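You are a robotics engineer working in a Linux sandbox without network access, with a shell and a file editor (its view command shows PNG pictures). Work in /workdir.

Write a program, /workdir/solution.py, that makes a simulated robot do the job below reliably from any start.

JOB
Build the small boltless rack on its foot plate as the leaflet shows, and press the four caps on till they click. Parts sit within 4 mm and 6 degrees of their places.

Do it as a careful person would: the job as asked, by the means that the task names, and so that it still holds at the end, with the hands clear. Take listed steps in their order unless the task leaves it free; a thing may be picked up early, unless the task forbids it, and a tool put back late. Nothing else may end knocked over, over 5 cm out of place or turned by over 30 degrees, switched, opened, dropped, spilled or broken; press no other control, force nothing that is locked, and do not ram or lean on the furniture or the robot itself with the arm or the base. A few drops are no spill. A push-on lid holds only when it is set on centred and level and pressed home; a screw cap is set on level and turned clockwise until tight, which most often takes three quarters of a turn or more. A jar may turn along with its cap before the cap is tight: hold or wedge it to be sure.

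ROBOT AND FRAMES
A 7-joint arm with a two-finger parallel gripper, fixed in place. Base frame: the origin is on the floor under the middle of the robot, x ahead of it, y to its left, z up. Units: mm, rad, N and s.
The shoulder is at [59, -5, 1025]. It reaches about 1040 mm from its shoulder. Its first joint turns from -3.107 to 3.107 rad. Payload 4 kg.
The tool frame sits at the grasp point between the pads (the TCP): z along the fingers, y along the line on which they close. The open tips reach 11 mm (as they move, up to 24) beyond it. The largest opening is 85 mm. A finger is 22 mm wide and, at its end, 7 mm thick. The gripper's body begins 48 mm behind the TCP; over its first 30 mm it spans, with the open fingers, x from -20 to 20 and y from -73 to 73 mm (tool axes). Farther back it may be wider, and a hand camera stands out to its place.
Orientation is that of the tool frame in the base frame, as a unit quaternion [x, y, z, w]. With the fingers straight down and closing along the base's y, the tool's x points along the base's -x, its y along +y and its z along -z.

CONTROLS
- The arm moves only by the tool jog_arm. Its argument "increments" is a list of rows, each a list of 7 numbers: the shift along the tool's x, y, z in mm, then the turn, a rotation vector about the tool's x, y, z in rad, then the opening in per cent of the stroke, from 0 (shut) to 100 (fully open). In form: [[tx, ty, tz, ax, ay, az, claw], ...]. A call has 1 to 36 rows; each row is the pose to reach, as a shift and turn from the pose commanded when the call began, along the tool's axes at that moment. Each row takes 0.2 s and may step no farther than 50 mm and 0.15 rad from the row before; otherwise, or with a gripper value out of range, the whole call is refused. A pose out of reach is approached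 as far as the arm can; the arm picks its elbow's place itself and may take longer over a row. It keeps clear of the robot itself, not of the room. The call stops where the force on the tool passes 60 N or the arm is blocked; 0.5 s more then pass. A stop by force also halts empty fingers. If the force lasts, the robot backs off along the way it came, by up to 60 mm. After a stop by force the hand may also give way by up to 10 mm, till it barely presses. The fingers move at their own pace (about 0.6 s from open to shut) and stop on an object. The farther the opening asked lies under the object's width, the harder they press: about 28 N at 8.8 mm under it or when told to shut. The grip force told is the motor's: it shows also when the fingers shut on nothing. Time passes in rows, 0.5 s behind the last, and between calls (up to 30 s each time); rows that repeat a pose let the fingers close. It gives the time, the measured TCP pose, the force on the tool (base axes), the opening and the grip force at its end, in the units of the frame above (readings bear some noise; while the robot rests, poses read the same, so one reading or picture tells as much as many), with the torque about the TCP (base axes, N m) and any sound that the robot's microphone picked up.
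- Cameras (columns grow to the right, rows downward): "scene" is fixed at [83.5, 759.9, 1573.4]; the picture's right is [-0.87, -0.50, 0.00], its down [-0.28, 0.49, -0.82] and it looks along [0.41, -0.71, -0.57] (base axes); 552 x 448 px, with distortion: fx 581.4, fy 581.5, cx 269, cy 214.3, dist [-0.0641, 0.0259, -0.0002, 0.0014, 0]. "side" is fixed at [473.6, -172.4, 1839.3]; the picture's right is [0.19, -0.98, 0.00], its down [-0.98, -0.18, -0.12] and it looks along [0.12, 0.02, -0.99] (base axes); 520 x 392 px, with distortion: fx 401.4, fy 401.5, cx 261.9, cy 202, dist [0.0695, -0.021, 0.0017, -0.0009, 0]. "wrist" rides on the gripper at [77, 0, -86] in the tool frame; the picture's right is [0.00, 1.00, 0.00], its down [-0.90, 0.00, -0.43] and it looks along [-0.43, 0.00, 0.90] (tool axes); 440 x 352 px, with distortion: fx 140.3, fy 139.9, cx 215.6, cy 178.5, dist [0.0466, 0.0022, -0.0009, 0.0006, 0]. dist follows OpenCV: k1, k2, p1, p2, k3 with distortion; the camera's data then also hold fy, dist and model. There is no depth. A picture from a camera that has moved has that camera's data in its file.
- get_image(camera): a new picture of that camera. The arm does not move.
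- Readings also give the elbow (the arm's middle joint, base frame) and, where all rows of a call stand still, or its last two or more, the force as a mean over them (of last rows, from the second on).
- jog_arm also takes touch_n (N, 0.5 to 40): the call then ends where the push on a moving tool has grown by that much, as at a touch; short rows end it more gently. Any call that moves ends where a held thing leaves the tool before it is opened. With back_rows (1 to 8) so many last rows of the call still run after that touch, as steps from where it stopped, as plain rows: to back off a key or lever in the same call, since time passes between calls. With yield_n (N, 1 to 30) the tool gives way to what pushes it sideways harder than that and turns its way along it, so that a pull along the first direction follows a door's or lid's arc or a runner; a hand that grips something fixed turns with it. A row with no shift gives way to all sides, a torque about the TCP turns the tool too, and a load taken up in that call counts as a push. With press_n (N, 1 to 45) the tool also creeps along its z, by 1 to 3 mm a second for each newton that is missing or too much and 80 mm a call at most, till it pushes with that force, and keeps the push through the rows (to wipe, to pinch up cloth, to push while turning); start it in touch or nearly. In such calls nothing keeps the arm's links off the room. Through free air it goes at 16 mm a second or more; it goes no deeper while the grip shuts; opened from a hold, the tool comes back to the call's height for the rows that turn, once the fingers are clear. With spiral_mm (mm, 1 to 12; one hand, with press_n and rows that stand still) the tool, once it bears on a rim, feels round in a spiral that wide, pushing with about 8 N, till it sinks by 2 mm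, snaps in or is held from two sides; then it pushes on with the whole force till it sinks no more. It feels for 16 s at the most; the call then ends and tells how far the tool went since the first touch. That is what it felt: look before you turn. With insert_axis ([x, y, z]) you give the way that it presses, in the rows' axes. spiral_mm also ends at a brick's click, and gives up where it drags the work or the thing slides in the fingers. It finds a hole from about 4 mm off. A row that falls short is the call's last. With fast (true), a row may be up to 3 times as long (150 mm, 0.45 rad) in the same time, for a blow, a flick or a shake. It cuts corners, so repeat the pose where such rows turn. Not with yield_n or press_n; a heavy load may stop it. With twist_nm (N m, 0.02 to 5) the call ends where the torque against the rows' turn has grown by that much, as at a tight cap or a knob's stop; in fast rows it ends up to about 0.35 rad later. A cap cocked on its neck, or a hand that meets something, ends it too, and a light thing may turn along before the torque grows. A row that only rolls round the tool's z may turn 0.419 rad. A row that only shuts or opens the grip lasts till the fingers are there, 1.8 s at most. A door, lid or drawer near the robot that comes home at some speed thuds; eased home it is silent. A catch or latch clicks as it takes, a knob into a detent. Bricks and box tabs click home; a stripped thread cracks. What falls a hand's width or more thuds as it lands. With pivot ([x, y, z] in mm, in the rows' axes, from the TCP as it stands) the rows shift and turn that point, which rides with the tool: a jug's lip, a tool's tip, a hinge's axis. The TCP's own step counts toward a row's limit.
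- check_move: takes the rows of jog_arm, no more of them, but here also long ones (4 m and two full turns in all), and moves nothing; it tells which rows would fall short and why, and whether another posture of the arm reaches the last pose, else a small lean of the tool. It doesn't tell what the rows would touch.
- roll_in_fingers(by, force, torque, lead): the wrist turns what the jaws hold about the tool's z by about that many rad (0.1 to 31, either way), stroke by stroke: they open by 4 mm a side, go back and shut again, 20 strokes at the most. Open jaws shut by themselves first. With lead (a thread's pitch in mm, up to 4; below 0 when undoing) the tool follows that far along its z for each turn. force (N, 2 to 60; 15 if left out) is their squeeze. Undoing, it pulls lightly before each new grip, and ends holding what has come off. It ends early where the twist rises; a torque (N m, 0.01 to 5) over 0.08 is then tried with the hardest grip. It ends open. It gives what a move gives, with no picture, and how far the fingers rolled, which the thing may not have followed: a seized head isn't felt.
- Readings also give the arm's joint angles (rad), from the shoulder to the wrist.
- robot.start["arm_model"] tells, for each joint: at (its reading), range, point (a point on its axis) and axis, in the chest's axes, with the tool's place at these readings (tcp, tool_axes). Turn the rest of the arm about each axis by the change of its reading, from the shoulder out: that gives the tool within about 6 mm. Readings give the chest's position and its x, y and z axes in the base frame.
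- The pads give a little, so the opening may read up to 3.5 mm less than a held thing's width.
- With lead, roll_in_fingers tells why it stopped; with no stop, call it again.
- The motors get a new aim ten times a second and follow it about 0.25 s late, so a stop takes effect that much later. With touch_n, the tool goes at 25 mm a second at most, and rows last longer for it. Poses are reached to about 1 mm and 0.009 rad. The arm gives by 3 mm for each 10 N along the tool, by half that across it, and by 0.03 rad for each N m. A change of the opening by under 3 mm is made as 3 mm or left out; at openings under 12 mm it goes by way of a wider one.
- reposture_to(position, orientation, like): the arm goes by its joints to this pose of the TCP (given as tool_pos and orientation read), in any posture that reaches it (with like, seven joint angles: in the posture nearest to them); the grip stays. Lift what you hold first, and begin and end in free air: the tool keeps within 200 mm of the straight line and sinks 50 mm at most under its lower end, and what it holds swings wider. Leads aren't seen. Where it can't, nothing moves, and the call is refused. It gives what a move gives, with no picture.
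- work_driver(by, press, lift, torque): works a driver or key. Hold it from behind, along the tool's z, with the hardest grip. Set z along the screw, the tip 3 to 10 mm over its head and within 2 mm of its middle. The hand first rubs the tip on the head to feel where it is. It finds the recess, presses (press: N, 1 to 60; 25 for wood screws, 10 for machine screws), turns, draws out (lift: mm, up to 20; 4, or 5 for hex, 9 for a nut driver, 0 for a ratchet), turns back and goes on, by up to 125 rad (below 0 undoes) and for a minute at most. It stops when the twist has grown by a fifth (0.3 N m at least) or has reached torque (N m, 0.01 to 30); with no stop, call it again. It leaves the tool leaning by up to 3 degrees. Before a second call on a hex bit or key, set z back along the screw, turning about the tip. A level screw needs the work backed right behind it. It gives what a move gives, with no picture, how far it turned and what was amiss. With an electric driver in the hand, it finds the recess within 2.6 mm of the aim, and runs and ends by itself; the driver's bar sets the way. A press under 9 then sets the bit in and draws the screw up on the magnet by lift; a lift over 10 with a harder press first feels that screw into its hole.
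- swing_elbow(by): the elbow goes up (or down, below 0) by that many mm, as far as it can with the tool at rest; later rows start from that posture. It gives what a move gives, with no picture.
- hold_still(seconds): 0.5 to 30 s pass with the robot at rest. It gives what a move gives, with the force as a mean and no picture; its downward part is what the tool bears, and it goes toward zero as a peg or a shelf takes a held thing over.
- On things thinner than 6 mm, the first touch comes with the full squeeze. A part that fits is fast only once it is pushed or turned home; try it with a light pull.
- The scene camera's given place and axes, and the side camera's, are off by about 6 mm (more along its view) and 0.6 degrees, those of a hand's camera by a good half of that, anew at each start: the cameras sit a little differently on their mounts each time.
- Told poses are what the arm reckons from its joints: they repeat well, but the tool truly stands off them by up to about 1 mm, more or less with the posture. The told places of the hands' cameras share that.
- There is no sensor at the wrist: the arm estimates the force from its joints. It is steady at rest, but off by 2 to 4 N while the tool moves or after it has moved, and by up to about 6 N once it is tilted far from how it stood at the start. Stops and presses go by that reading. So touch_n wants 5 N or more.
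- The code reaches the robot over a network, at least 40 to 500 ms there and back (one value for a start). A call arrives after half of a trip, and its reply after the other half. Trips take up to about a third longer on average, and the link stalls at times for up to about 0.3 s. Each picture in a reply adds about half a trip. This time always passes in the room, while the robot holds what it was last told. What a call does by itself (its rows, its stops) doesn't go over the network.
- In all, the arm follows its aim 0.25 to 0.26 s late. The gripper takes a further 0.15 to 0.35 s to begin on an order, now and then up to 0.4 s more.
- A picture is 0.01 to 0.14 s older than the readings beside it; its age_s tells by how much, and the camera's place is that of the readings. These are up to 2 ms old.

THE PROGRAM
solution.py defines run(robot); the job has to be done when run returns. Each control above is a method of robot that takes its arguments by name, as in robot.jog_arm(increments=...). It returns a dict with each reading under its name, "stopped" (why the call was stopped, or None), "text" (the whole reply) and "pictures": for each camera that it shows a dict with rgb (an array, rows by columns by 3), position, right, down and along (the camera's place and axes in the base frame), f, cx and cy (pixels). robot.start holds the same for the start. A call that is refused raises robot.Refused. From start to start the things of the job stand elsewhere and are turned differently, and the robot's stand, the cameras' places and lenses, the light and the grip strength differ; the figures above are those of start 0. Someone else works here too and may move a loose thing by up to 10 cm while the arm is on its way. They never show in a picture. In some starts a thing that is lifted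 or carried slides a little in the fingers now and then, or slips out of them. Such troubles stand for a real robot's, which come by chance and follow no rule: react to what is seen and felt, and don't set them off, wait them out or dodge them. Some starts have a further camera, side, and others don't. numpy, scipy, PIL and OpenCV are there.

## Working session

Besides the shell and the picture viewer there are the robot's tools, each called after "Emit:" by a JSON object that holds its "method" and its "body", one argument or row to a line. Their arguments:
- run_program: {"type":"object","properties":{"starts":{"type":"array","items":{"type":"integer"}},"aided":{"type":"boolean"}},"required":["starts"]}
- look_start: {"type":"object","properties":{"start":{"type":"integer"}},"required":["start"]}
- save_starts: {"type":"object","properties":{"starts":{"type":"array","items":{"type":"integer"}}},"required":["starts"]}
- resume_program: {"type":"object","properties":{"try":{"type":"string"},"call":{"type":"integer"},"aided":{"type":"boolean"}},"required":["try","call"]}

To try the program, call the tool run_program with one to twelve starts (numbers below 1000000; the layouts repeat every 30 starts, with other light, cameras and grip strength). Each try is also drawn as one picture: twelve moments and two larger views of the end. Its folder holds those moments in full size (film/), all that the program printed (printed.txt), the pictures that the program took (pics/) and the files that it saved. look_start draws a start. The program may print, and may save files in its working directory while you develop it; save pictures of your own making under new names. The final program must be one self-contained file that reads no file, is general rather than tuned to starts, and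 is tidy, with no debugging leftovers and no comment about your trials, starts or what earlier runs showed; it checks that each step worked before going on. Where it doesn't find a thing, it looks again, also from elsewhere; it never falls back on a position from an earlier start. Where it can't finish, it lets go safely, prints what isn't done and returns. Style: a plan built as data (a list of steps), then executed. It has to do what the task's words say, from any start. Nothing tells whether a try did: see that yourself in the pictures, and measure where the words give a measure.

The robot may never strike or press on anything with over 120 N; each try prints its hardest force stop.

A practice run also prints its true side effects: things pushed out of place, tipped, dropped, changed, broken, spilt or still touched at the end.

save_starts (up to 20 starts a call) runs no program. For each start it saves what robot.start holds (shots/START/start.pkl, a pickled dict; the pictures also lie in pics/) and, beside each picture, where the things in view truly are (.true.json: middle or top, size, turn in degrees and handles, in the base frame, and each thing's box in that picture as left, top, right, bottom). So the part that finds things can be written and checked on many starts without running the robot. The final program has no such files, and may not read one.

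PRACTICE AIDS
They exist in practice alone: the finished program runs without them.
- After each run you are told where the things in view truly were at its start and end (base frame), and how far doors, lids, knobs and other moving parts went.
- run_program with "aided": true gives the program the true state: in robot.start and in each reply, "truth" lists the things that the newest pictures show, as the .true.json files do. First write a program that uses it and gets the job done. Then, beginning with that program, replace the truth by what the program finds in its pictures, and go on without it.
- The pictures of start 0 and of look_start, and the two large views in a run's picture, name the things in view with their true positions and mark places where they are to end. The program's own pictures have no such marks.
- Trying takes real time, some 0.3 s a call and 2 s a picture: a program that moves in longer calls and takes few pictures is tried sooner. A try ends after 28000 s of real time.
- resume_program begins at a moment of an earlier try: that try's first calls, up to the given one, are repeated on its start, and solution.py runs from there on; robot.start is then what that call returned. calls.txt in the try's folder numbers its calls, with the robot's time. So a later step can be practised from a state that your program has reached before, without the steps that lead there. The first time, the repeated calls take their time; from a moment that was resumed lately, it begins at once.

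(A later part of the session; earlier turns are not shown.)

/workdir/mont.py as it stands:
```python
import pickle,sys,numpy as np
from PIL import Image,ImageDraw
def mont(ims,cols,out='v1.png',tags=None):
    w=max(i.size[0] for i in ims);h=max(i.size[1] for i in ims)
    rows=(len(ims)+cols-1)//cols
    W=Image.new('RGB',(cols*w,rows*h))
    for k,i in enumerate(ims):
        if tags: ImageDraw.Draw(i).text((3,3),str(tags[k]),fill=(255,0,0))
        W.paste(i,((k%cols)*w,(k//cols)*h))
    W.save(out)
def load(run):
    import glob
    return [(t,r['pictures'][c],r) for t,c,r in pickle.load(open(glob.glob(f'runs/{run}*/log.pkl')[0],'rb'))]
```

```bash
cd /workdir && cat src/g_build.py debug_tail.py build.sh
```

```text
# ---------------------------------------------------------------- the job

BEAM_DROP, DECK_DROP, CAP_DEPTH = 14.4, 8.0, 14.0
# How far above its seat a part is lined up, and how high above it it may catch on a rim.
HOVER = {POST: 42.0, BEAM: 68.0, DECK: 54.0, CAP: 24.0}
SEATED = {POST: 5.0, BEAM: 4.0, DECK: 3.5, CAP: 9.0}
HOME = (0, 500, 1060, 0, -0.2, 0)
SURVEY = [(math.radians(bearing), 450, 1030, 0, 0, roll)
          for bearing, roll in ((52, -0.3), (30, 0.5), (8, -0.5), (-14, 0.5), (-36, -0.5), (-54, 0.3))] + \
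         [(math.radians(bearing), 660, 1010, 0, -0.4, roll)
          for bearing, roll in ((-44, -0.2), (-26, 0.4), (-8, -0.4), (10, 0.4), (28, -0.4), (46, 0.2))]

Step = namedtuple('Step', 'title action shape place')


def turns(shape):
    """The turns that leave a shape as it is."""
    count = 4 if shape is CAP else 2
    return [pose(turn(Z, 2 * np.pi * k / count)) for k in range(count)]


def search_pattern(shape):
    """Offsets in the seat's axes at which a part is tried, nearest first."""
    rings = [(0, 1), (1.3, 6), (2.6, 10)]
    return [radius * np.array([math.cos(a), math.sin(a), 0])
            for radius, count in rings for a in np.arange(count) * 2 * np.pi / count]


class Builder:
    """Knows where the parts are, and carries out the steps of the plan."""

    def __init__(self, robot):
        self.arm = Arm(robot)
        self.parts, self.camera, self.table = [], None, None
        self.planner = Planner(self.arm.shoulder, self.parts)
        self.held = self.in_hand = None

    # ---- where things are and belong

    def all(self, shape):
        return [p for p in self.parts if p.shape is shape]

    def nominal(self, shape, place):
        """Where the leaflet puts a part; a place is a pair of signs along and across the plate."""
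        beam = SOCKET_FLOOR + POCKET_TOP - BEAM_DROP
        height = {POST: SOCKET_FLOOR, BEAM: beam, DECK: beam + 24 - DECK_DROP,
                  CAP: SOCKET_FLOOR + POST_LENGTH - CAP_DEPTH}[shape]
        return self.all(PLATE)[0].T @ shift((SOCKET_X * place[0], SOCKET_Y * place[1], height))

    def at(self, shape, place):
        """The part that sits at a place of the rack, if any."""
        for part in self.all(shape):
            for T in self.nominal(shape, place) @ np.array(turns(shape)):
                distance, angle = gap(part.T, T)
                if distance < (9 if shape is CAP else 5.5) and angle < 0.16:
                    return part
        return None

    def fitted(self):
        places = list(itertools.product((-1, 0, 1), repeat=2))
        return [p for shape in (POST, BEAM, DECK, CAP) for place in places
                if sum(map(abs, place)) == {BEAM: 1, DECK: 0}.get(shape, 2) and (p := self.at(shape, place))]

    def bearers(self, shape, place):
        """The parts that take a part at this place."""
        if shape is POST:
            return self.all(PLATE)
        wanted = {CAP: [(POST, place)], BEAM: [(POST, (i, place[1])) for i in (-1, 1)],
                  DECK: [(BEAM, (0, j)) for j in (-1, 1)] + [(POST, c) for c in itertools.product((-1, 1), repeat=2)]}
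        parts = [self.at(*bearer) for bearer in wanted[shape]]
        if None in parts:
            raise Trouble(f'what should bear the {shape.name} is not in place')
        return parts

    def seat(self, shape, place, bearers):
        """Where a part goes, given how its bearers stand."""
        T = self.nominal(shape, place)
        if shape is CAP:
            return bearers[0].T @ shift((0, 0, POST_LENGTH - CAP_DEPTH))
        if shape is BEAM:
            ends = [min(apply(post.T, [(s * 13, 0, POCKET_TOP) for s in (-1, 1)]),
                        key=lambda p: np.linalg.norm(p - T[:3, 3])) for post in bearers]
            along = unit((ends[1] - ends[0]) * (1, 1, 0))
            return pose(aligning(T[:3, 0], along) @ T[:3, :3], np.r_[np.mean(ends, 0)[:2], T[2, 3]])
        if shape is DECK:
            beams, posts = [inv(T) @ p.T for p in bearers[:2]], [inv(T) @ p.T for p in bearers[2:]]
            yaw = np.mean([math.atan(B[1, 0] / B[0, 0]) for B in beams])
            return T @ pose(turn(Z, yaw), (np.mean([P[0, 3] for P in posts]), np.mean([B[1, 3] for B in beams]), 0))
        return T

    # ---- looking

    def look(self):
        return View(self.camera, *self.arm.picture())

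    def go_home(self):
        """Raises the empty hand and brings the arm into its usual posture."""
        if self.arm.tool[2, 3] < 1000:
            bearing = self.planner.coordinates(self.arm.tool)[0]
            self.travel(self.planner.poses((bearing, *HOME[1:]))[0])
        here = self.planner.coordinates(self.arm.tool)
        if abs(self.arm.joints[2]) > 1 or self.arm.joints[1] < 0 or abs(self.arm.joints[6]) > 1.8:
            home = self.planner.poses((np.clip(here[0], -0.8, 0.8), *HOME[1:]))
            if not self.arm.reposture(home[0], self.planner.posture(home)[0][0]):
                here[5] += 2 * np.pi * np.sign(self.arm.joints[6]) * (here[5] * self.arm.joints[6] < -2)
                self.arm.follow(self.planner.poses(np.linspace(here, (here[0], *HOME[1:]), 34)[1:]))
                self.arm.reposture(home[0], self.planner.posture(home)[0][0])

    def survey(self, skew=0.0):
        """Looks the whole table over, checks the known parts and finds the others."""
        self.go_home()
        self.arm.grip(85)
        stations = np.array(SURVEY) + (skew, 0, 0, 0, 0, 0)
        shots = []
        for T in self.planner.poses(stations):
            self.travel(T)
            shots.append(self.arm.picture())
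        first = self.camera is None
        if first:
            self.camera = Camera([picture for picture, _, _ in shots])
        views = [View(self.camera, *shot) for shot in shots]
        if first:
            self.table = table_top(views)
            large = [p for shape in (PLATE, DECK) if (p := find_flat(shape, views, [], self.table))]
            fit({p: RESTING for p in large}, views, [], (3, 3, 2, 1.5, 1, 1, 0.7), calibrate=True)
        self.review(views)
        near = np.linalg.norm(FLOOR_PLAN - self.arm.shoulder[:2], axis=2) < 980
        find_missing(self.parts, views, self.table, ndimage.binary_dilation(self.table, iterations=3) & near)
        if first:
            fit({p: RESTING for p in self.parts if p.shape is not LEAFLET}, views, self.parts, (1.5, 1, 0.7), True)
        if not self.all(PLATE):
            raise Trouble('the foot plate was not found')

    def review(self, views):
        """Forgets the parts that are no longer where they were."""
        for part in list(self.parts):
            trial = Part(part.shape, part.T)
            others = [p for p in self.parts if p is not part]
            fit({trial: RESTING}, views, others, (2, 1.5, 1, 0.7))
            outline, colour, judged = agreement(trial, views, others)
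            if judged > 40 and (outline < 0.45 or colour < 0.4):
                self.parts.remove(part)
            elif judged > 40:
                part.T = trial.T

    def confirm(self, part, view):
        """Corrects a resting part's pose from a near view."""
        others = [p for p in self.parts if p is not part]
        trial = Part(part.shape, part.T)
        fit({trial: RESTING}, [view], others, (4, 3, 2, 1.5, 1, 0.7))
        if quality(trial, [view], others) < 0.4:
            raise Trouble(f'the {part.shape.name} is not where it was')
        part.T = trial.T

    def see_held(self, view, move):
        """Finds how the part sits in the fingers, where it may have slid."""
        part, others = self.held, [p for p in self.parts if p is not self.held]
        part.T = view.tool @ self.in_hand
        pivot = apply(part.T, move.contact) - part.centre
        fit({part: stiffness(view.tool, (0.6, 0.3, 0.6), (0.006, 0.01, 0.008), pivot)}, [view], others, (1.5, 1, 0.7))
        guesses = [shift(-drop * Z) @ about(part.centre + pivot, turn(view.tool[:3, 1], angle)) @ part.T
                   for drop in (0, 5, 10) for angle in (0, -0.07, 0.07, -0.16, 0.16)]
        slid, score = best_fit(part.shape, guesses, stiffness(view.tool, (3, 0.3, 4), (0.006, 0.1, 0.008), pivot),
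                               [view], others)
        if score > quality(part, [view], others) + 0.12:
            part.T = slid.T
        self.in_hand = inv(view.tool) @ part.T

    def see_rack(self, view, parts):
        """Corrects the poses of the plate and of the given parts on it from a near view."""
        plate = self.all(PLATE)[0]
        rack, before = self.fitted(), plate.T
        fit({plate: stiffness(np.eye(4), (2, 2, 0.5), (0.002, 0.002, 0.01))}, [view], self.parts, (2, 1.5, 1, 0.7))
        for part in rack:
            if part is not self.held:
                part.T = plate.T @ inv(before) @ part.T
        tie = stiffness(np.eye(4), (0.8, 0.8, 0.2), (0.003, 0.003, 0.03))
        fit({p: tie for p in parts if p is not plate}, [view], self.parts, (1.5, 1, 0.7))

    # ---- moving

    def travel(self, T):
        """Takes the hand, and what it holds, along a free path to a pose."""
        load = apply(self.in_hand, self.held.shape.points) if self.held else None
        corners = self.planner.route(self.arm.tool, T, self.arm.opening, self.planner.room(self.held), load)
        if corners is None:
            raise Trouble('there is no free path')
        path = []
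        for p, q in zip(corners, corners[1:]):
            ends = self.planner.poses([p, q])
            size = max(np.linalg.norm((q - p)[:3] * (max(p[1], q[1]), 1, 1)) / 42,
                       (abs(q[0] - p[0]) + np.linalg.norm(q[3:5] - p[3:5]) + abs(q[5] - p[5])) / 0.13)
            shares = np.linspace(0, 1, math.ceil(1.3 * size) + 2)[1:]
            path += [p + (q - p) * s for s in shares - 0.3 * np.sin(2 * np.pi * shares) / (2 * np.pi)]
        self.arm.follow(self.planner.poses(path))
        if self.held:
            self.held.T = self.arm.tool @ self.in_hand

    def take(self, move):
        """Looks at the part from above its grip, grips it and lifts it."""
        part, arm = move.part, self.arm
        arm.grip(move.opening)
        self.travel(raised(part.T @ move.roll @ move.G, move.rise))
        self.confirm(part, self.look())
        tool = part.T @ move.roll @ move.G
        arm.reach(raised(tool, move.rise))
        if arm.feel(tool, 10, 5):
            arm.move(raised(tool, move.rise))
            raise Trouble(f'the hand met something on its way down to the {part.shape.name}')
        offset = inv(arm.tool) @ part.T @ move.G
        arm.grip(0)
        if not max(1.2, move.width - 3.5) < arm.opening < move.width + 2.5:
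            arm.grip(move.opening)
            arm.move(raised(tool, move.rise))
            raise Trouble(f'the fingers did not close on the {part.shape.name}')
        self.held, self.in_hand = part, inv(move.G)
        arm.move(raised(arm.tool, 30), 8)

    def let_go(self, width):
        """Opens the fingers and withdraws the hand upward."""
        part, arm = self.held, self.arm
        part.T, self.held = arm.tool @ self.in_hand, None
        arm.grip(max(13, width + 7))
        arm.move(raised(arm.tool, self.planner.rise(part.shape, part.T, arm.tool)), 10)

    def set_down(self, move):
        """Puts the held part on the table, to be gripped anew."""
        self.travel(raised(move.goal @ inv(self.in_hand), 20))
        self.see_held(self.look(), move)
        self.arm.reach(raised(move.goal @ inv(self.in_hand), 12))
        self.arm.feel(raised(move.goal @ inv(self.in_hand), -3), 6, 1.5)
        self.let_go(move.width)
        move.part.T = move.goal

    def insert(self, move, shape, place):
        """Lines the held part up over its seat by sight, and lowers it in by feel."""
        arm, bearers = self.arm, self.bearers(shape, place)
        variant = inv(self.seat(shape, place, bearers)) @ move.goal

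        def target(height, offset=(0, 0, 0)):
            return raised(self.seat(shape, place, bearers) @ shift(offset) @ variant @ inv(self.in_hand), height)

        self.travel(target(HOVER[shape]))
        for _ in range(3):
            view = self.look()
            self.see_held(view, move)
            self.see_rack(view, bearers)
            distance, angle = gap(arm.tool, target(HOVER[shape]))
            arm.reach(target(HOVER[shape]))
            if distance < 2.5 and angle < 0.02:
                break
        height = HOVER[shape]
        for offset in search_pattern(shape):
            arm.reach(target(height, offset))
            arm.feel(target(-3, offset))
            height = arm.tool[2, 3] - target(0)[2, 3]
            if height < SEATED[shape]:
                return self.let_go(move.width)
            height += 4
            arm.move(raised(arm.tool, 6), 6)
        raise Trouble(f'the {shape.name} would not go in')

    # ---- the steps

    def put(self, shape, place):
        """Brings a loose part to its place on the rack, by way of the table if it must be gripped anew."""
        for _ in range(4):
            if self.at(shape, place):
                return
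            if abs(self.arm.joints[2]) > 1.3:
                self.go_home()
            seat = self.seat(shape, place, self.bearers(shape, place))
            tips = (0, -0.08, 0.08, -0.16, 0.16, -0.24, 0.24) if shape is BEAM else (0,)
            goals = [(seat @ S @ about(10 * Z, turn(X, tip)), 2 * (tip != 0) + 12 * abs(tip))
                     for S in turns(shape) for tip in tips]
            fitted = self.fitted()
            loose = [p for p in self.all(shape) if p not in fitted]
            move = self.planner.choose(loose, goals, HOVER[shape], self.table)
            if move is None:
                raise Trouble(f'no {shape.name} can be reached' if loose else f'no loose {shape.name} was found')
            self.take(move)
            if move.final:
                self.insert(move, shape, place)
                move.part.T = self.seat(shape, place, self.bearers(shape, place))
                view = self.look()
                self.see_rack(view, [])
                self.confirm(move.part, view)
            else:
                self.set_down(move)
        raise Trouble(f'the {shape.name} is not at its place')

    def press(self, shape, place):
        """Presses a cap home with the tips of the shut fingers."""
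        cap, arm = self.at(CAP, place), self.arm
        top = apply(cap.T, (0, 0, 17))
        tools = self.planner.poses([(0, 0, 0, 0, -lean, roll) for lean in (0, 0.2, 0.4, 0.6) for roll in (0,)])
        tools = pose(turn(Z, self.planner.coordinates(cap.T)[0])) @ tools
        tools[:, :3, 3] = top - tools[:, :3, :3] @ (0, 0, tip_reach(0)) + np.outer(9 * np.abs(tools[:, 2, 0]), Z)
        tool = tools[np.argmin(self.planner.strain(raised(tools, 15)))]
        arm.grip(0)
        self.travel(raised(tool, 15))
        arm.reach(raised(tool, 15))
        arm.feel(raised(tool, -30), 35, 1.5)
        arm.move(raised(tool, 40), 10)

    def recover(self):
        """Gets the hand empty and free after trouble."""
        arm = self.arm
        if self.held and arm.opening > 1.2:
            raise SystemExit
        if self.held:
            self.parts.remove(self.held)
            self.held = None

    def make_plan(self):
        """The steps in the leaflet's order; places far from the robot come first."""
        def far_first(shape, places):
            return sorted(places, key=lambda p: -np.linalg.norm(self.nominal(shape, p)[:2, 3] - self.arm.shoulder[:2]))

        corners = far_first(POST, itertools.product((-1, 1), repeat=2))
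        plan = [Step(f'stand post {n}', 'put', POST, c) for n, c in enumerate(corners, 1)]
        plan += [Step(f'hook in beam {n}', 'put', BEAM, s) for n, s in enumerate(far_first(BEAM, [(0, -1), (0, 1)]), 1)]
        plan += [Step('lay the deck on', 'put', DECK, (0, 0))]
        for n, corner in enumerate(corners, 1):
            plan += [Step(f'set cap {n} on', 'put', CAP, corner), Step(f'press cap {n} home', 'press', CAP, corner)]
        return plan


def run(robot):
    builder = Builder(robot)
    builder.survey()
    for step in builder.make_plan():
        for attempt in range(3):
            try:
                getattr(builder, step.action)(step.shape, step.place)
                break
            except Trouble as trouble:
                print(f'{step.title}: {trouble}')
                builder.recover()
                builder.survey()
        else:
            return


# ================================================================ development logging
import pickle, time, traceback
_LOG=open('log.txt','w'); _SHOTS=[]; _ST={'t':0,'truth':None,'b':None,'n':0}
np.set_printoptions(precision=2,suppress=True,linewidth=200)
def _log(*a): print('%6.1f'%_ST['t'],*a,file=_LOG,flush=True)
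def _snap(b): return [(p.shape.name,p.T.copy(),p is b.held) for p in b.parts]
def _d(A,B):
    return '%s %s'%(np.round(B[:3,3]-A[:3,3],1).tolist(),np.round(np.degrees(rotvec(B[:3,:3]@A[:3,:3].T)),1).tolist())
class _Robot:
    def __init__(s,r): s.r=r; s.start=r.start; s.Refused=r.Refused
    def __getattr__(s,k):
        def f(**a):
            _ST['n']+=1
            try: r=getattr(s.r,k)(**a)
            except s.Refused as e: _log('REFUSED',k,str(e)[:200]); raise
            _ST['t']=r.get('time',_ST['t'])
            if k=='get_image': _ST['truth']=r.get('truth')
            else:
                extra=[l for l in r['text'].split('\n') if not l.startswith(('time','tool_pos','orientation','wrist_','width','grip_force','joint','elbow','chest','truth'))]
                o={x:y for x,y in a.items() if x not in('increments','position','orientation','like')}
                _log('   .%d'%_ST['n'],k[:3],len(a.get('increments',[])),o or '',r['tool_pos'],'F',r['wrist_force'],'w',r['width'],'q3 %.1f'%r['joint angles'][2],' | '.join(extra)[:260])
            return r
        return f
def _wrap(cls,name,after=None,before=None):
    old=getattr(cls,name)
    def f(self,*a,**k):
        c=before(self,*a,**k) if before else None
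        r=old(self,*a,**k)
        if after: after(self,r,c,*a,**k)
        return r
    setattr(cls,name,f)
def _pic(arm,r,c):
    b=_ST['b']; _SHOTS.append(1)
    pickle.dump(dict(shot=r,parts=_snap(b),error=b.camera and b.camera.error,tint=b.camera and b.camera.tint,in_hand=b.in_hand,truth=_ST['truth'],t=_ST['t'],call=_ST['n']),open('s%03d.pkl'%(len(_SHOTS)-1),'wb'))
    _log('  PIC',len(_SHOTS)-1)
_wrap(Arm,'picture',_pic)
_wrap(Builder,'__init__',lambda b,r,c,robot:_ST.update(b=b))
def _sv(b,r,c,*a,**k):
    _log('SURVEY cpu %.0f'%(time.process_time()-c),'cam',b.camera.error[:3,3],np.degrees(rotvec(b.camera.error[:3,:3])),' '.join('%s%s'%(p.shape.name[:4],np.round(p.centre).astype(int).tolist())+('t%d'%np.degrees(np.arccos(min(1,p.T[2,2]))) if p.T[2,2]<.999 and p.shape is not LEAFLET else '') for p in b.parts).replace(', ',','))
    pickle.dump(dict(parts=_snap(b),error=b.camera.error,table=b.table),open('survey%03d.pkl'%len(_SHOTS),'wb'))
_wrap(Builder,'survey',_sv,lambda b,*a,**k:time.process_time())
_wrap(Builder,'put',None,lambda b,s,p:_log('PUT',s.name,p))
_wrap(Builder,'press',None,lambda b,s,p:_log('PRESS',p))
def _lean(T): return np.degrees(np.arccos(np.clip(-T[2,2],-1,1)))
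_wrap(Builder,'take',None,lambda b,m:_log(' TAKE',np.round(m.part.centre),'contact',m.contact,'close',np.abs(m.G[:3,1]).argmax(),'lean %.0f/%.0f'%(_lean(m.part.T@m.G),_lean(m.goal@m.G)),'roll %.2f'%gap(m.roll,np.eye(4))[1],'open',m.opening,'final' if m.final else 'stopover %s'%np.round(m.goal[:3,3])))
_wrap(Builder,'confirm',lambda b,r,c,p,v:_log('  confirm',p.shape.name,_d(c,p.T),np.array(agreement(p,[v],b.parts))),lambda b,p,v:p.T)
_wrap(Builder,'see_held',lambda b,r,c,v,m:_log('  held',_d(c,b.held.T),np.array(agreement(b.held,[v],b.parts))),lambda b,v,m:v.tool@b.in_hand)
_wrap(Builder,'see_rack',lambda b,r,c,v,ps:_log('  rack',' ; '.join(p.shape.name[:4]+' '+_d(T,p.T)+' q%.2f/%d'%agreement(p,[v],b.parts)[::2] for p,T in c)),lambda b,v,ps:[(p,p.T) for p in dict.fromkeys(b.all(PLATE)+list(ps))])
_feel=Arm.feel
def _f(arm,T,*a,**k):
    r=_feel(arm,T,*a,**k); _log('  feel',r,'left',_d(T,arm.tool)); return r
Arm.feel=_f
_oi=Trouble.__init__
Trouble.__init__=lambda s,*a:(_log('TROUBLE',*a),Exception.__init__(s,*a))[1]
_run=run
def run(robot):
    try: _run(_Robot(robot))
    except BaseException: _log(traceback.format_exc()); print(traceback.format_exc()[-600:])
    _log('END')
    if _ST['b']: pickle.dump(_snap(_ST['b']),open('end.pkl','wb'))
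#!/bin/bash
cd /workdir
if [ "$1" = final ]; then cat src/*.py > solution.py; else cat src/*.py debug_tail.py > solution.py; fi
python -c "import solution" && echo built
```

```bash
cd /workdir && cat src/d_find.py
```

```text
# ---------------------------------------------------------------- finding things

CELL = 4.0
FLOOR_PLAN = np.stack(np.meshgrid(np.arange(40, 1160, CELL), np.arange(-880, 880, CELL), indexing='ij'), -1)
LAYERS = TABLE + np.arange(4, 200, CELL)


def at_height(xy, z):
    return np.concatenate([xy, np.full(xy.shape[:-1] + (1,), z)], -1)


def evidence(points, views, blockers=Boxes([])):
    """For each point and colour, the share of the views of it that show this colour; and their number."""
    flat = points.reshape(-1, 3)
    total = np.zeros((len(flat), 7), np.float32)
    for view in views:
        uv, seen = view.project(flat)
        seen[seen] = ~blockers.hide(view.eye, flat[seen])
        total[seen] += sample(view.clear, uv[seen])
    total = total.reshape(points.shape[:-1] + (7,))
    return total[..., :6] / np.maximum(total[..., 6:], 1), total[..., 6]


def table_top(views):
    """Mask of the table on the floor plan."""
    green = ndimage.binary_opening(evidence(at_height(FLOOR_PLAN, TABLE), views)[0][..., GREEN] > 0.6, iterations=3)
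    labels, count = ndimage.label(green)
    sizes = np.bincount(labels.ravel())
    mask = np.zeros(green.shape, np.uint8)
    cells = np.argwhere(green & (sizes[labels] > 0.1 * sizes[1:].max(initial=0)))
    if len(cells):
        cv2.fillConvexPoly(mask, cv2.convexHull(cells[:, ::-1].astype(np.int32)), 1)
    return mask > 0


def quality(part, views, scenery):
    """One figure for how well the views bear a part's pose out; about 0.8 where it is right."""
    outline, colour, judged = agreement(part, views, scenery)
    return outline * ramp(colour, 0.2, 0.6) * ramp(judged, 5, 25)


def best_fit(shape, guesses, prior, views, scenery):
    """Fits each guessed pose, and returns the part that fits best with its quality."""
    fitted = []
    for T in guesses:
        part = Part(shape, T)
        near = sorted((v for v in views if sample(v.clear, v.project(part.centre[None])[0])[0, 6] > 0.5
                       and v.project(part.centre)[1]), key=lambda v: np.linalg.norm(v.eye - part.centre))[:8]
        fit({part: prior}, near, scenery, (3, 2, 1.5, 1))
        fitted.append((quality(part, near, scenery), len(fitted), part, near))
    finalists = []
    for _, _, part, near in sorted(fitted, reverse=True)[:3]:
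        fit({part: prior}, near, scenery, (1.5, 1, 0.7))
        finalists.append((quality(part, views, scenery), len(finalists), part))
    score, _, part = max(finalists)
    return part, score


def plausible(part, others):
    """Whether a part would rest on something, and not lie deep inside another one."""
    solids = Boxes([(p.T, p.shape.solid) for p in others])
    points = apply(part.T, part.shape.points)
    rests = TABLE - 8 < points[:, 2].min() < TABLE + 22 or solids.distance(points).min() < 4
    return rests and np.mean(solids.distance(part.centre + 0.6 * (points - part.centre)) < 0) < 0.35


def rectangles(patch, half, count=3):
    """The best places (x, y, yaw) for a rectangle in a map of a colour."""
    span = np.arange(-(n := math.ceil((np.hypot(*half) + 20) / CELL)), n + 1) * CELL
    dx, dy = np.meshgrid(span, span, indexing='ij')
    best, yaws = np.full(patch.shape, -1.0), np.zeros(patch.shape)
    for yaw in np.arange(0, np.pi, np.pi / 60):
        c, s = math.cos(yaw), math.sin(yaw)
        beyond = np.maximum(np.abs(c * dx + s * dy) - half[0], np.abs(c * dy - s * dx) - half[1])
        inside, rim, ring = beyond < 0, (beyond < 0) & (beyond > -16), (beyond >= 0) & (beyond < 16)
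        kernel = 0.5 * inside / inside.sum() + 0.5 * rim / rim.sum() - 0.8 * ring / ring.sum()
        score = cv2.filter2D(patch, -1, kernel.astype(np.float32), borderType=cv2.BORDER_CONSTANT)
        yaws[score > best] = yaw
        best = np.maximum(best, score)
    peaks = np.argwhere((best == ndimage.maximum_filter(best, 15)) & (best > 0.2))
    peaks = sorted(map(tuple, peaks), key=lambda cell: -best[cell])[:count]
    return [(*FLOOR_PLAN[cell], yaws[cell]) for cell in peaks]


def find_flat(shape, views, known, table):
    """Looks for the plate, the deck, the holder or the leaflet."""
    solids = Boxes([(p.T, p.shape.solid) for p in known])
    half = (210, 20) if shape is LEAFLET else shape.high[:2]
    for lift in (0, 25, 130, 165) if shape is DECK else (0,):
        points = at_height(FLOOR_PLAN[table], TABLE + lift + (2 if shape is LEAFLET else 12))
        patch = np.zeros(table.shape, np.float32)
        patch[table] = evidence(points, views)[0][:, shape.colour] * (solids.distance(points, 5) > 0)
        guesses = []
        for x, y, yaw in rectangles(patch, half):
            if shape is LEAFLET:
                yaw += np.pi * (y * math.cos(yaw) < x * math.sin(yaw))
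                foot = pose(turn(Z, yaw), (x, y, TABLE)) @ pose(turn(X, -LEAFLET_LEAN), (0, -20, 5))
                guesses += [foot @ shift((slide, 0, 0)) for slide in (-15, 0, 15)]
            else:
                turns = (0, np.pi / 2) if shape is HOLDER else (0,)
                guesses += [pose(turn(Z, yaw + more), (x, y, TABLE + lift)) for more in turns]
        if guesses:
            part, score = best_fit(shape, guesses, FREE if lift else RESTING, views, known)
            if shape is DECK:
                tilted, better = best_fit(shape, [part.T], FREE, views, known)
                part, score = (tilted, better) if better > score + 0.08 else (part, score)
            if score > 0.3 and (shape is LEAFLET or plausible(part, known)):
                return part
    return None


def carve(views, region):
    """Indices of the cells over a region of the floor plan through which the table is not seen."""
    columns = np.argwhere(region)
    cells = []
    for k, z in enumerate(LAYERS):
        left, green = np.arange(len(columns)), np.zeros(len(columns))
        points = at_height(FLOOR_PLAN[region], z)
        for view in views:
            uv, seen = view.project(points[left])
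            green[left[seen]] += sample(view.clear, uv[seen])[:, GREEN]
            left = left[green[left] < 1.5]
        cells.append(np.c_[columns[left], np.full(len(left), k)])
    return np.concatenate(cells)


def slender_cells(colour, cells, views, known):
    """Centres and weights of the cells that belong to something small of a colour, not yet known."""
    points = np.c_[FLOOR_PLAN[cells[:, 0], cells[:, 1]], LAYERS[cells[:, 2]]]
    share = evidence(points, views)[0][:, colour]
    maybe = share > 0.25
    for part in known:
        margin = 12 if part.shape is LEAFLET else 3
        maybe[maybe] = Boxes([(part.T, part.shape.solid)]).distance(points[maybe], 15) > margin
    cells, points = cells[maybe], points[maybe]
    share, count = evidence(points, views, Boxes([(p.T, p.shape.solid) for p in known]))
    volume = np.zeros(FLOOR_PLAN.shape[:2] + LAYERS.shape, np.float32)
    volume[tuple(cells.T)] = ramp(share[:, colour], 0.4, 0.9) * (count > 1.5)
    contrast = ndimage.uniform_filter(volume, 3) - 1.5 * ndimage.uniform_filter(volume, 15, mode='constant')
    weight = contrast[tuple(cells.T)]
    return points[weight > 0.15], weight[weight > 0.15]


def strongest_rod(points, weight, length, rng):
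    """Middle, axis and members of the rod of that length which holds most of the weighted points."""
    seeds = points[rng.choice(len(points), (2, 6000), p=weight / weight.sum())]
    spans = np.linalg.norm(seeds[1] - seeds[0], axis=1)
    pairs = seeds[:, (spans > 0.25 * length) & (spans < length)][:, :500]
    middles = np.r_[pairs.mean(0), at_height(seeds[0, :100, :2], TABLE + length / 2)]
    axes = np.r_[unit(pairs[1] - pairs[0]), np.tile(Z, (100, 1))]

    def members(middle, axis, radius):
        along = (points - middle) @ axis
        return (np.abs(along) < length / 2 + 6) & (((points - middle) ** 2).sum(1) - along ** 2 < radius ** 2)

    middle, axis = max(zip(middles, axes), key=lambda rod: weight[members(*rod, 10)].sum())
    for _ in range(4):
        inside = members(middle, axis, 15)
        if inside.sum() < 5:
            break
        mean = np.average(points[inside], 0, weight[inside])
        axis = np.linalg.eigh(np.cov(points[inside].T, aweights=weight[inside]))[1][:, 2]
        middle = mean + axis * np.percentile((points[inside] - mean) @ axis, (2, 98)).mean()
    return middle, axis, members(middle, axis, 18)


def rod_guesses(shape, middle, axis):
    """Poses of a post or beam round a rod, and the prior to fit them with."""
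    if shape is POST and abs(axis[2]) > 0.96:
        return [pose(turn(Z, yaw), (*middle[:2], TABLE + base))
                for yaw in np.arange(6) * np.pi / 6 for base in (0, 15)], UPRIGHT
    guesses = []
    for direction in (axis, -axis) if shape is POST else (axis,):
        side = unit(np.cross(Z, direction) + 1e-6)
        up = np.cross(direction, side)
        for roll in (0, 0.8, np.pi / 2, 2.4) if shape is POST else np.arange(4) * np.pi / 2:
            frame = np.c_[side, up, direction] if shape is POST else np.c_[direction, side, up]
            T = pose(turn(direction, roll) @ frame, middle) @ shift(-shape.middle)
            sunk = TABLE - apply(T, shape.corners)[:, 2].min()
            guesses += [shift(Z * rise) @ T for rise in ((sunk, 0) if -12 < sunk < -4 else (max(sunk, 0),))]
    return guesses, FREE


def cap_guesses(middle):
    lies = [np.eye(3), turn(X, np.pi / 2)]
    guesses = []
    for lie, yaws in zip(lies, (3, 6)):
        for yaw in np.arange(yaws) * np.pi / 6:
            T = pose(turn(Z, yaw) @ lie, middle) @ shift(-CAP.middle)
            guesses.append(shift(Z * max(TABLE - apply(T, CAP.corners)[:, 2].min(), -3)) @ T)
    return guesses, stiffness(np.eye(4), 10, (0.1, 0.1, 1))


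def settle(part, views, scenery):
    """Sets a part level, and down on the table if that is near, unless the views speak against it."""
    R = part.T[:3, :3]
    k = np.abs(R[2]).argmax()
    level = about(part.centre, aligning(R[:, k] * np.sign(R[2, k]), Z)) @ part.T
    hover = apply(level, part.shape.corners)[:, 2].min() - TABLE
    if abs(R[2, k]) < 0.97 or hover < -4.5 and part.shape is POST and k != 2:
        return
    T, prior = (shift(-hover * Z) @ level, RESTING) if hover < 7 else (level, UPRIGHT)
    trial, score = best_fit(part.shape, [T], prior, views, scenery)
    if score > quality(part, views, scenery) - 0.04:
        part.T = trial.T


def find_small(shape, count, cells, views, known):
    """Looks for so many posts, beams or caps, however they lie."""
    points, weight = slender_cells(shape.colour, cells, views, known)
    rng, found = np.random.default_rng(len(points)), []
    for _ in range(count + 5):
        if len(found) == count or len(points) < 10:
            break
        if shape is CAP:
            near = np.linalg.norm(points - points[weight.argmax()], axis=1) < 18
            middle = np.average(points[near], 0, weight[near])
            used, (guesses, prior) = np.linalg.norm(points - middle, axis=1) < 24, cap_guesses(middle)
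        else:
            middle, axis, used = strongest_rod(points, weight, (shape.high - shape.low).max(), rng)
            guesses, prior = rod_guesses(shape, middle, axis)
        part, score = best_fit(shape, guesses, prior, views, known + found)
        if score > 0.45 and plausible(part, known + found):
            settle(part, views, known + found)
            found.append(part)
            used |= Boxes([(part.T, shape.solid)]).distance(points) < 8
        points, weight = points[~used], weight[~used]
    return found


def find_missing(parts, views, table, region):
    """Adds to the list of parts whatever of the job is not in it and shows in the views."""
    cells = None
    for shape, count in WANTED.items():
        missing = count - sum(p.shape is shape for p in parts)
        if missing and shape in (POST, BEAM, CAP):
            cells = carve(views, region) if cells is None else cells
            parts += find_small(shape, missing, cells, views, parts)
        elif missing and (part := find_flat(shape, views, parts, table)):
            parts.append(part)
```

```bash
cd /workdir && cat src/e_plan.py; cat dev.py
```

```text
# ---------------------------------------------------------------- grips and paths

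UPPER_ARM, FOREARM, HAND_LENGTH = 420.8, 314.4, 309.5
CAMERA_PLACE = np.array([77.0, 0, -86])
FACING_OUT = np.diag([1.0, -1, -1])
MAX_LEAN = 1.17
METRIC = np.array([600, 1, 1, 250, 250, 200])

Grips = namedtuple('Grips', 'G width contact cost')
Move = namedtuple('Move', 'part G width contact roll opening rise goal final')


@functools.cache
def hand_points(opening):
    """Points on the hand at an opening, and the room that each should keep."""
    fingers = finger_boxes(opening)
    groups = [(skin(fingers[:4], 7.5), 0), (skin(fingers[4:], 14), 2),
              (skin(body_boxes(opening) + CAMERA_BOXES, 18), 4)]
    return np.concatenate([p for p, _ in groups]), np.concatenate([np.full(len(p), r) for p, r in groups])


def each(Ts, points):
    """The points in each of a stack of frames."""
    return np.einsum('nij,pj->npi', Ts[:, :3, :3], points) + Ts[:, None, :3, 3]


def raised(Ts, height):
    Ts = np.array(Ts)
    Ts[..., 2, 3] += height
    return Ts


@functools.cache
def grips(shape):
    """All the tool poses, in a shape's frame, in which the pads can hold it."""
    places = {
        POST: [(0, 20, (0, 0, z)) for z in (148, 136, 80, 50)] + [(1, 20, (0, 0, z)) for z in (148, 136, 115, 80, 50)],
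        BEAM: [(axis, width, (x, 0, 12)) for axis, width in ((1, 12), (2, 24)) for x in (0, -30, 30, -60, 60)],
        DECK: [(0, 3, (x, y, 24)) for x in (0, -85.3, 85.3) for y in (0, -20, 20, -38, 38)],
        CAP: [(axis, 27, (0, 0, 8.5)) for axis in (0, 1)]}[shape]
    depths = {POST: (2, 8, 16), BEAM: (0, 4, 9), DECK: (0, 5, 10), CAP: (-3, 0, 3, 5.5)}[shape]
    solid, body = Boxes([(np.eye(4), shape.solid)]), Boxes([(np.eye(4), shape.boxes if shape is DECK else shape.solid)])
    pad = np.array([(x, 0, -z) for x in centred(-11, 11, 2.2) for z in centred(0, 37, 2.2)])
    rows = []
    for (axis, width, contact), sign, depth in itertools.product(places, (1, -1), depths):
        closing, first = sign * np.eye(3)[axis], np.eye(3)[(axis + 1) % 3]
        tip = tip_reach(width)
        along = np.array([turn(closing, angle) @ first for angle in np.arange(32) * np.pi / 16])
        G = np.array([pose(np.c_[np.cross(closing, z), closing, z], contact - z * (tip - depth)) for z in along])
        free = solid.distance(each(G, hand_points(width + 2)[0]), 5).min(1) > 0.5
        area = (body.distance(each(G, pad + tip * Z), 1) < 0).sum(1) * 2.2 ** 2
        rows += [(g, width, contact, 200 / a) for g, a in zip(G[free], area[free]) if a > 110]
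    return Grips(*(np.array(column, float) for column in zip(*rows)))


def resting_poses(shape):
    """The ways in which a shape can be set down on the table to be gripped anew, each with a cost."""
    lies = {POST: [(np.eye(3), 0), (turn(X, np.pi / 2), 1)],
            BEAM: [(np.eye(3), 0), (turn(X, np.pi / 2), 1), (turn(X, -np.pi / 2), 1)],
            DECK: [(np.eye(3), 0)],
            CAP: [(np.eye(3), 0), (turn(X, np.pi / 2), 1), (turn(Y, np.pi / 2), 1)]}[shape]
    poses = []
    for (R, cost), yaw in itertools.product(lies, np.arange(12) * np.pi / 6):
        T = pose(turn(Z, yaw) @ R) @ shift(-shape.middle)
        poses.append((raised(T, TABLE - apply(T, shape.corners)[:, 2].min()), cost))
    return poses


class Planner:
    """Chooses grips and paths that the arm can reach and that keep clear of the parts."""

    def __init__(self, shoulder, parts):
        self.shoulder, self.parts = shoulder, parts

    def posture(self, Ts):
        """Joint angles with the elbow up, the distance of the wrist, and the places of elbow and wrist."""
        wrist = Ts[:, :3, 3] - HAND_LENGTH * Ts[:, :3, 2]
        w = wrist - self.shoulder
        span = np.linalg.norm(w, axis=1)
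        q1 = np.arctan2(w[:, 1], w[:, 0])
        q4 = np.arccos(np.clip((span ** 2 - UPPER_ARM ** 2 - FOREARM ** 2) / (2 * UPPER_ARM * FOREARM), -1, 1))
        q2 = np.arccos(w[:, 2] / span) - np.arctan2(FOREARM * np.sin(q4), UPPER_ARM + FOREARM * np.cos(q4))
        zero = np.zeros_like(q1)
        out, left = np.c_[np.cos(q1), np.sin(q1), zero], np.c_[-np.sin(q1), np.cos(q1), zero]
        forearm = out * np.sin(q2 + q4)[:, None] + Z * np.cos(q2 + q4)[:, None]
        M = np.stack([np.cross(left, forearm), left, forearm], 1) @ Ts[:, :3, :3] * (-1, -1, 1)
        q = np.c_[q1, q2, zero, q4, -np.arctan2(M[:, 1, 2], M[:, 0, 2]), np.arccos(np.clip(M[:, 2, 2], -1, 1)),
                  -np.arctan2(M[:, 2, 1], -M[:, 2, 0])]
        return q, span, wrist - FOREARM * forearm, wrist

    def strain(self, Ts):
        """How awkward tool poses are for the arm; infinite where it cannot safely take them."""
        q, span, _, _ = self.posture(Ts)
        q = np.c_[q[:, :4], np.abs(q[:, 4:])]
        lean = np.arccos(np.clip(-Ts[:, 2, 2], -1, 1))
        cost = (2 * ramp(span, 680, 728) ** 2 + ramp(q[:, 1], 0.3, 0.1) + ramp(q[:, 5], 0.7, 0.3)
                + ramp(q[:, 5], 1.7, 1.95) + 0.1 * q[:, 6] + ramp(q[:, 6], 2.1, 2.8) + ramp(q[:, 4], 1.0, 2.0))
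        able = ((span < 728) & (q[:, 1] > 0.02) & (q[:, 3] < 2.4) & (q[:, 4] < 2.0) & (q[:, 5] > 0.28)
                & (q[:, 5] < 1.95) & (q[:, 6] < 2.8) & (lean < MAX_LEAN))
        return np.where(able, cost + 0.8 * lean ** 2, np.inf)

    def room(self, *left_out):
        return Boxes([(p.T, p.shape.solid) for p in self.parts if p not in left_out])

    def clearance(self, Ts, opening, room, load=None):
        """Least distance of hand, arm and load (points in the tool frame) from the room and the table."""
        points, keep = hand_points(round(opening))
        if load is not None:
            points, keep = np.r_[points, load], np.r_[keep, np.zeros(len(load))]
        points = each(Ts, points)
        hand = (np.minimum(room.distance(points, 30), points[..., 2] - TABLE + 0.5) - keep).min(1)
        _, _, elbow, wrist = self.posture(Ts)
        links = np.concatenate([each(Ts, -np.outer(spaced(190, HAND_LENGTH, 30), Z)), np.stack(
            [wrist + (elbow - wrist) * share for share in np.linspace(0.1, 0.7, 7)], 1)], 1)
        return np.minimum(hand, np.minimum(room.distance(links, 90), links[..., 2] - TABLE).min(1) - 60)

    def coordinates(self, T):
        """Bearing, radius, height, two angles of lean and the roll of a tool pose."""
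        p = T[:3, 3] - self.shoulder
        bearing = math.atan2(p[1], p[0])
        R = turn(Z, -bearing) @ T[:3, :3]
        lean = aligning(-Z, R[:, 2])
        upright = lean.T @ R
        return np.r_[bearing, math.hypot(*p[:2]), T[2, 3], rotvec(lean)[:2], math.atan2(upright[1, 0], upright[0, 0])]

    def poses(self, coordinates):
        bearing, radius, height, lean_x, lean_y, roll = np.atleast_2d(coordinates).T
        R = (Rotation.from_rotvec(np.outer(bearing, Z)) * Rotation.from_rotvec(np.c_[lean_x, lean_y, 0 * roll])
             * Rotation.from_rotvec(np.outer(roll, Z)))
        Ts = np.tile(np.eye(4), (len(roll), 1, 1))
        Ts[:, :3, :3] = R.as_matrix() @ FACING_OUT
        Ts[:, :3, 3] = np.c_[self.shoulder[:2] + radius[:, None] * np.c_[np.cos(bearing), np.sin(bearing)], height]
        return Ts

    def route(self, start, goal, opening, room, load=None):
        """Corners (as coordinates) of a short free path between two tool poses, or None."""
        a, b = self.coordinates(start), self.coordinates(goal)
        at_a, at_b = self.clearance(np.array([start, goal]), opening, room, load)

        def length(p, q):
            return np.linalg.norm((q - p) * METRIC, axis=-1)

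        def allowed(path):
            Ts, from_a, from_b = self.poses(path), length(path, a), length(path, b)
            good = np.isfinite(self.strain(Ts)) | (np.minimum(from_a, from_b) < 30)
            need = np.minimum(18, np.minimum(at_a + 0.15 * from_a, at_b + 0.15 * from_b)) - 1
            good[good] = self.clearance(Ts[good], opening, room, load) > need[good]
            return good

        def free(p, q):
            path = np.linspace(p, q, math.ceil(length(p, q) / 14) + 1)
            Ts = self.poses(path)
            smooth = np.abs(np.diff(self.posture(Ts)[0][:, 6])).max(initial=0) < 1
            return smooth and allowed(path[::4]).all() and allowed(path).all()

        def vias(end):
            options = np.array([[end[0], end[1] - pull, end[2] + rise, *turned]
                                for rise in (30, 70, 120, 180, 240, 310) for pull in (0, 60, 140, 240)
                                for turned in (end[3:], (0, -0.4, end[5] / 2), (0, -0.8, end[5] / 2))])
            return np.r_[[end], options[allowed(options)]]

        outs, ins = vias(a), vias(b)
        out_free = functools.cache(lambda i: i == 0 or free(a, outs[i]))
        in_free = functools.cache(lambda j: j == 0 or free(ins[j], b))
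        cost = length(outs, a)[:, None] + length(outs[:, None], ins[None]) + length(ins, b)[None]
        cost += 0.5 * (outs[:, None, 2] + ins[None, :, 2])
        tries = 0
        for i, j in zip(*np.unravel_index(np.argsort(cost, None), cost.shape)):
            if out_free(i) and in_free(j):
                if free(outs[i], ins[j]):
                    return [a] + [outs[i]] * int(i > 0) + [ins[j]] * int(j > 0) + [b]
                tries += 1
                if tries > 700:
                    break
        return None

    @staticmethod
    def rise(shape, T, tool):
        """How far the open hand must go up from its grip to be well clear of the part."""
        return max(45.0, apply(T, shape.corners)[:, 2].max() - tool[2, 3] + 50)

    def approachable(self, part, T, tool, width, slacks, least_rise=0.0):
        """The widest opening with which the hand can come down on a part at pose T, or None."""
        rise = max(least_rise, self.rise(part.shape, T, tool))
        column = np.array([raised(tool, h) for h in spaced(0, rise, 12)])
        if not np.isfinite(self.strain(column)).all():
            return None
        room = self.room(part)
        if self.clearance(column[:1], width, room)[0] < 1.5:
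            return None
        itself = Boxes([(T, part.shape.solid)])
        for slack in slacks:
            opening = max(13, width + 2 * slack)
            if self.clearance(column, opening, room).min() > 1.5 and \
                    itself.distance(each(column[2:], hand_points(round(opening))[0]), 5).min() > 1:
                return opening
        return None

    def liftable(self, part):
        """Whether nothing lies on a part."""
        room, points = self.room(part), apply(part.T, part.shape.points)
        return all(room.distance(points + h * Z, 5).min() > -3 for h in (8, 16, 24, 32))

    def holding_cost(self, shape, T, g):
        """Cost of each grip for a part at pose T: the arm's strain and the leverage of the weight."""
        lever = np.linalg.norm(((g.contact - shape.middle) @ T[:3, :3].T)[:, :2], axis=1)
        return self.strain(T @ g.G) + lever / 70

    def pick_costs(self, part):
        """Cost of each grip, and its best roll: a hand that is rolled a little reaches farther."""
        g = grips(part.shape)
        costs, rolls = [], []
        for angle in (0, -0.08, 0.08, -0.16, 0.16):
            R = Rotation.from_rotvec(g.G[:, :3, 0] * angle).as_matrix()
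            roll = np.tile(np.eye(4), (len(R), 1, 1))
            roll[:, :3, :3], roll[:, :3, 3] = R, g.contact - np.einsum('nij,nj->ni', R, g.contact)
            rolled = g._replace(G=roll @ g.G)
            above = self.strain(raised(part.T @ rolled.G, 50))
            costs.append(self.holding_cost(part.shape, part.T, rolled) + 0.3 * above + 3 * (angle != 0) + 15 * abs(angle))
            rolls.append(roll)
        best = np.argmin(costs, 0)
        return np.min(costs, 0) + g.cost, np.array(rolls)[best, np.arange(len(best))]

    def place_costs(self, shape, goal, hover):
        """Cost of each grip at a goal; the camera should see the foot of a post."""
        g = grips(shape)
        cost = self.holding_cost(shape, goal, g) + 0.3 * self.strain(raised(goal @ g.G, hover))
        if shape is POST:
            offset = (g.G[:, :3, :3] @ CAMERA_PLACE + g.G[:, :3, 3])[:, :2]
            cost += 2 * ramp((offset * unit(g.G[:, :2, 0])).sum(1), 70, 10) + (148 - g.contact[:, 2]) / 60
        return cost

    def options(self, part, goals, hover, final):
        """Yields (cost, move) for ways to bring a part to one of the goals, each given as (pose, cost)."""
        g = grips(part.shape)
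        pick, rolls = self.pick_costs(part)
        costs = np.array([pick + extra + (self.place_costs(part.shape, goal, hover) if final else
                                          self.holding_cost(part.shape, goal, g)) for goal, extra in goals])
        opening = functools.cache(lambda k: self.approachable(
            part, part.T, part.T @ rolls[k] @ g.G[k], g.width[k], (11, 7, 4)))
        order = np.argsort(costs, None)[:min(1500, np.isfinite(costs).sum())]
        for i, k in zip(*np.unravel_index(order, costs.shape)):
            goal = goals[i][0]
            if opening(k) and self.approachable(part, goal, goal @ g.G[k], g.width[k], (3.5,), hover):
                tool = part.T @ rolls[k] @ g.G[k]
                yield costs[i, k], Move(part, g.G[k], g.width[k], g.contact[k], rolls[k], opening(k),
                                        self.rise(part.shape, part.T, tool), goal, final)

    def connected(self, options, hover):
        """The first of the options whose part can also be carried from where it is to its goal."""
        for cost, move in itertools.islice(options, 12):
            part = move.part
            start, end = raised(part.T @ move.roll @ move.G, 30), raised(move.goal @ move.G, hover)
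            if self.route(start, end, move.width, self.room(part), apply(inv(move.G), part.shape.points)):
                return cost, move
        return np.inf, None

    def free_spots(self, part, table, count=5):
        """Places on the table with most room round them, well within reach."""
        inland = ndimage.distance_transform_edt(table)[::5, ::5] * CELL
        xy = FLOOR_PLAN[::5, ::5]
        radius = np.linalg.norm(xy - self.shoulder[:2], axis=2)
        room = self.room(part)
        space = np.min([room.distance(at_height(xy, TABLE + z), 170) for z in (10, 60)], 0)
        size = np.linalg.norm(part.shape.high[:2])
        score = np.minimum(np.minimum(space, 1.5 * inland - 30), 130 + size) - 0.25 * np.abs(radius - 540)
        score -= 0.04 * np.linalg.norm(xy - part.centre[:2], axis=2)
        spots = []
        for _ in range(count):
            spots.append(xy[np.unravel_index(score.argmax(), score.shape)])
            score[np.linalg.norm(xy - spots[-1], axis=2) < 90] = -np.inf
        return spots

    def stopovers(self, part, goals, hover, table):
        """Resting poses on the table, each with the cost of going on from there to a goal."""
        shape, g = part.shape, grips(part.shape)
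        room, tips = self.room(part), np.array([(x, 0, 24) for x in (-11, 11)])
        onward = np.min([self.place_costs(shape, goal, hover) + extra for goal, extra in goals], 0) + g.cost
        stops = [(shift((*spot, 0)) @ T, cost) for spot in self.free_spots(part, table) for T, cost in resting_poses(shape)]
        stops = [(T, cost) for T, cost in stops if room.distance(apply(T, shape.points)).min() > 25]
        if not stops:
            return []
        hold = np.array([np.where(each(T @ g.G, tips)[..., 2].min(1) > TABLE + 1, self.holding_cost(shape, T, g), np.inf)
                         + cost / 2 for T, cost in stops])
        rest = (hold + onward).min(1)
        rest = np.minimum(rest, (hold + (hold + rest[:, None]).min(0) + g.cost).min(1) + 5)
        return [(T, cost + more) for (T, cost), more in zip(stops, rest) if np.isfinite(more)]

    def choose(self, parts, goals, hover, table):
        """The best next move to bring one of the parts to a goal, by way of the table if need be."""
        parts = [p for p in parts if self.liftable(p)] or parts
        best = min((self.connected(self.options(p, goals, hover, True), hover) for p in parts),
                   key=lambda option: option[0], default=(np.inf, None))
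        for part in parts if best[0] > 8 else ():
            stops = self.stopovers(part, goals, hover, table)
            cost, move = self.connected(self.options(part, stops, 20, False), 20) if stops else (np.inf, None)
            best = min(best, (cost + 2, move), key=lambda option: option[0])
        return best[1]


import glob,pickle,sys,time,json,os
from PIL import Image,ImageDraw
for f in sorted(glob.glob('/workdir/src/*.py')): exec(compile(open(f).read(),f,'exec'))
from mont import mont
S8=[0,2,3,5,12,14,17,22,25,26,27,28]
def rec(n,run='008'): return pickle.load(open(f'runs/{run}_start{n}/log.pkl','rb'))
def alltruth(L):
    out=[]
    for t,c,r in L:
        for x in r.get('truth',[]):
            if not any(x['name']==y['name'] and np.abs(np.subtract(x['centre'],y['centre'])).max()<4 for y in out): out.append(x)
    return out
NAMES={'rack foot plate':PLATE,'rack post':POST,'rack beam':BEAM,'rack deck':DECK,'post cap':CAP}
def tparts(T):
    out=[]
    for x in T:
        s=NAMES.get(x['name'])
        if s is None or x['tilt']>3: continue
        out.append(Part(s,pose(turn(Z,np.radians(x['yaw'])),(*x['centre'][:2],x['foot_top_z'][0]))))
    return out
np.set_printoptions(precision=2,suppress=True,linewidth=200)
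def toolT(r): return pose(Rotation.from_quat(r['orientation']).as_matrix(),r['tool_pos'])
def mkviews(L):
    L=[x for x in L if x[1]=='wrist']
    cam=Camera([r['pictures']['wrist'] for t,c,r in L]); V=[]
    for t,c,r in L:
        rd=r['reading']; v=View(cam,r['pictures'][c],toolT(rd),rd['width']); v.rgb=r['pictures'][c]['rgb']; v.tag=t; V.append(v)
    return cam,V
def overlay(v,parts,crop=None,sc=3,scenery=(),match=True,around=None,half=50):
    if around is not None:
        u=v.project(np.array([around]))[0][0]; crop=(int(u[0])-half,int(u[1])-half,int(u[0])+half,int(u[1])+half)
    crop=crop or (0,0,*v.size)
    im=Image.fromarray(v.rgb).crop(crop); im=im.resize((im.size[0]*sc,im.size[1]*sc),Image.BICUBIC); d=ImageDraw.Draw(im)
    B=Boxes([(p.T,p.shape.boxes) for p in dict.fromkeys(list(parts)+list(scenery))])
    for p in parts:
        e=visible_edges(v,p.shape,p.T,B)
        if len(e[0])==0: continue
        uv=v.project(apply(p.T,e[0]))[0]
        for (x,y),o in zip((uv+0.5-crop[:2])*sc,e[4]): d.ellipse((x-.8,y-.8,x+.8,y+.8),fill=(255,0,0) if o else (255,0,255))
    return im
def yawof(T): return np.degrees(math.atan2(T[1,0],T[0,0]))
NAMES2=dict(NAMES); NAMES2.update({'post holder':HOLDER,'rack leaflet':LEAFLET})
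def compare(parts,T,verbose=False):
    out=[];used=set()
    for x in T:
        s=NAMES2.get(x['name'])
        if s is None: continue
        c=[p for p in parts if p.shape is s]
        def cen(p):
            P=apply(p.T,s.boxes.reshape(-1,3) if s is LEAFLET else s.corners); return p.centre if s is not LEAFLET else apply(p.T,[0,0,162])
        if not c: out.append('MISS '+s.name+str(x['centre'])); continue
        p=min(c,key=lambda p:np.linalg.norm(cen(p)-x['centre'])); d=cen(p)-x['centre']
        if np.linalg.norm(d)>25: out.append('MISS '+s.name+str(x['centre'])); continue
        used.add(p); tilt=np.degrees(np.arccos(np.clip(p.T[2,2],-1,1)))
        per=90 if s is CAP else 180
        dy=(yawof(p.T)-x['yaw']+per/2)%per-per/2 if x['tilt']<30 else 0
        if s is LEAFLET: tilt=0
        if verbose or np.abs(d).max()>(8 if s is LEAFLET else 2.5) or abs(dy)>4 or abs(tilt-x['tilt'])>3: out.append('%s%s d%s y%.1f t%.0f/%d'%(s.name,np.round(x['centre']).astype(int).tolist(),np.round(d,1).tolist(),dy,tilt,x['tilt']))
    out+=['EXTRA %s %s'%(p.shape.name,np.round(p.centre).tolist()) for p in parts if p not in used]
    return out
SH={s.name:s for s in WANTED}
def loadparts(n): return [Part(SH[k],T) for k,T in pickle.load(open(f'/tmp/parts{n}.pkl','rb'))]
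def wire(v,items,crop=None,sc=2,gamma=1):
    crop=crop or (0,0,*v.size)
    im=Image.fromarray(np.clip((v.rgb/255.)**gamma*255,0,255).astype('u1')).crop(crop); im=im.resize((im.size[0]*sc,im.size[1]*sc),Image.BICUBIC); d=ImageDraw.Draw(im)
    for T,boxes in items:
      for b in boxes:
        for i,j,k in ((0,1,2),(1,2,0),(2,0,1)):
            for sj in(0,1):
                for sk in (0,1):
                    P=np.zeros((20,3)); P[:,i]=np.linspace(b[0,i],b[1,i],20); P[:,j]=b[sj,j]; P[:,k]=b[sk,k]
                    uv,ok=v.project(apply(T,P)); uv=(uv[ok]+.5-crop[:2])*sc
                    if len(uv)>1: d.line([tuple(x) for x in uv],fill=(255,0,0))
    return im
```

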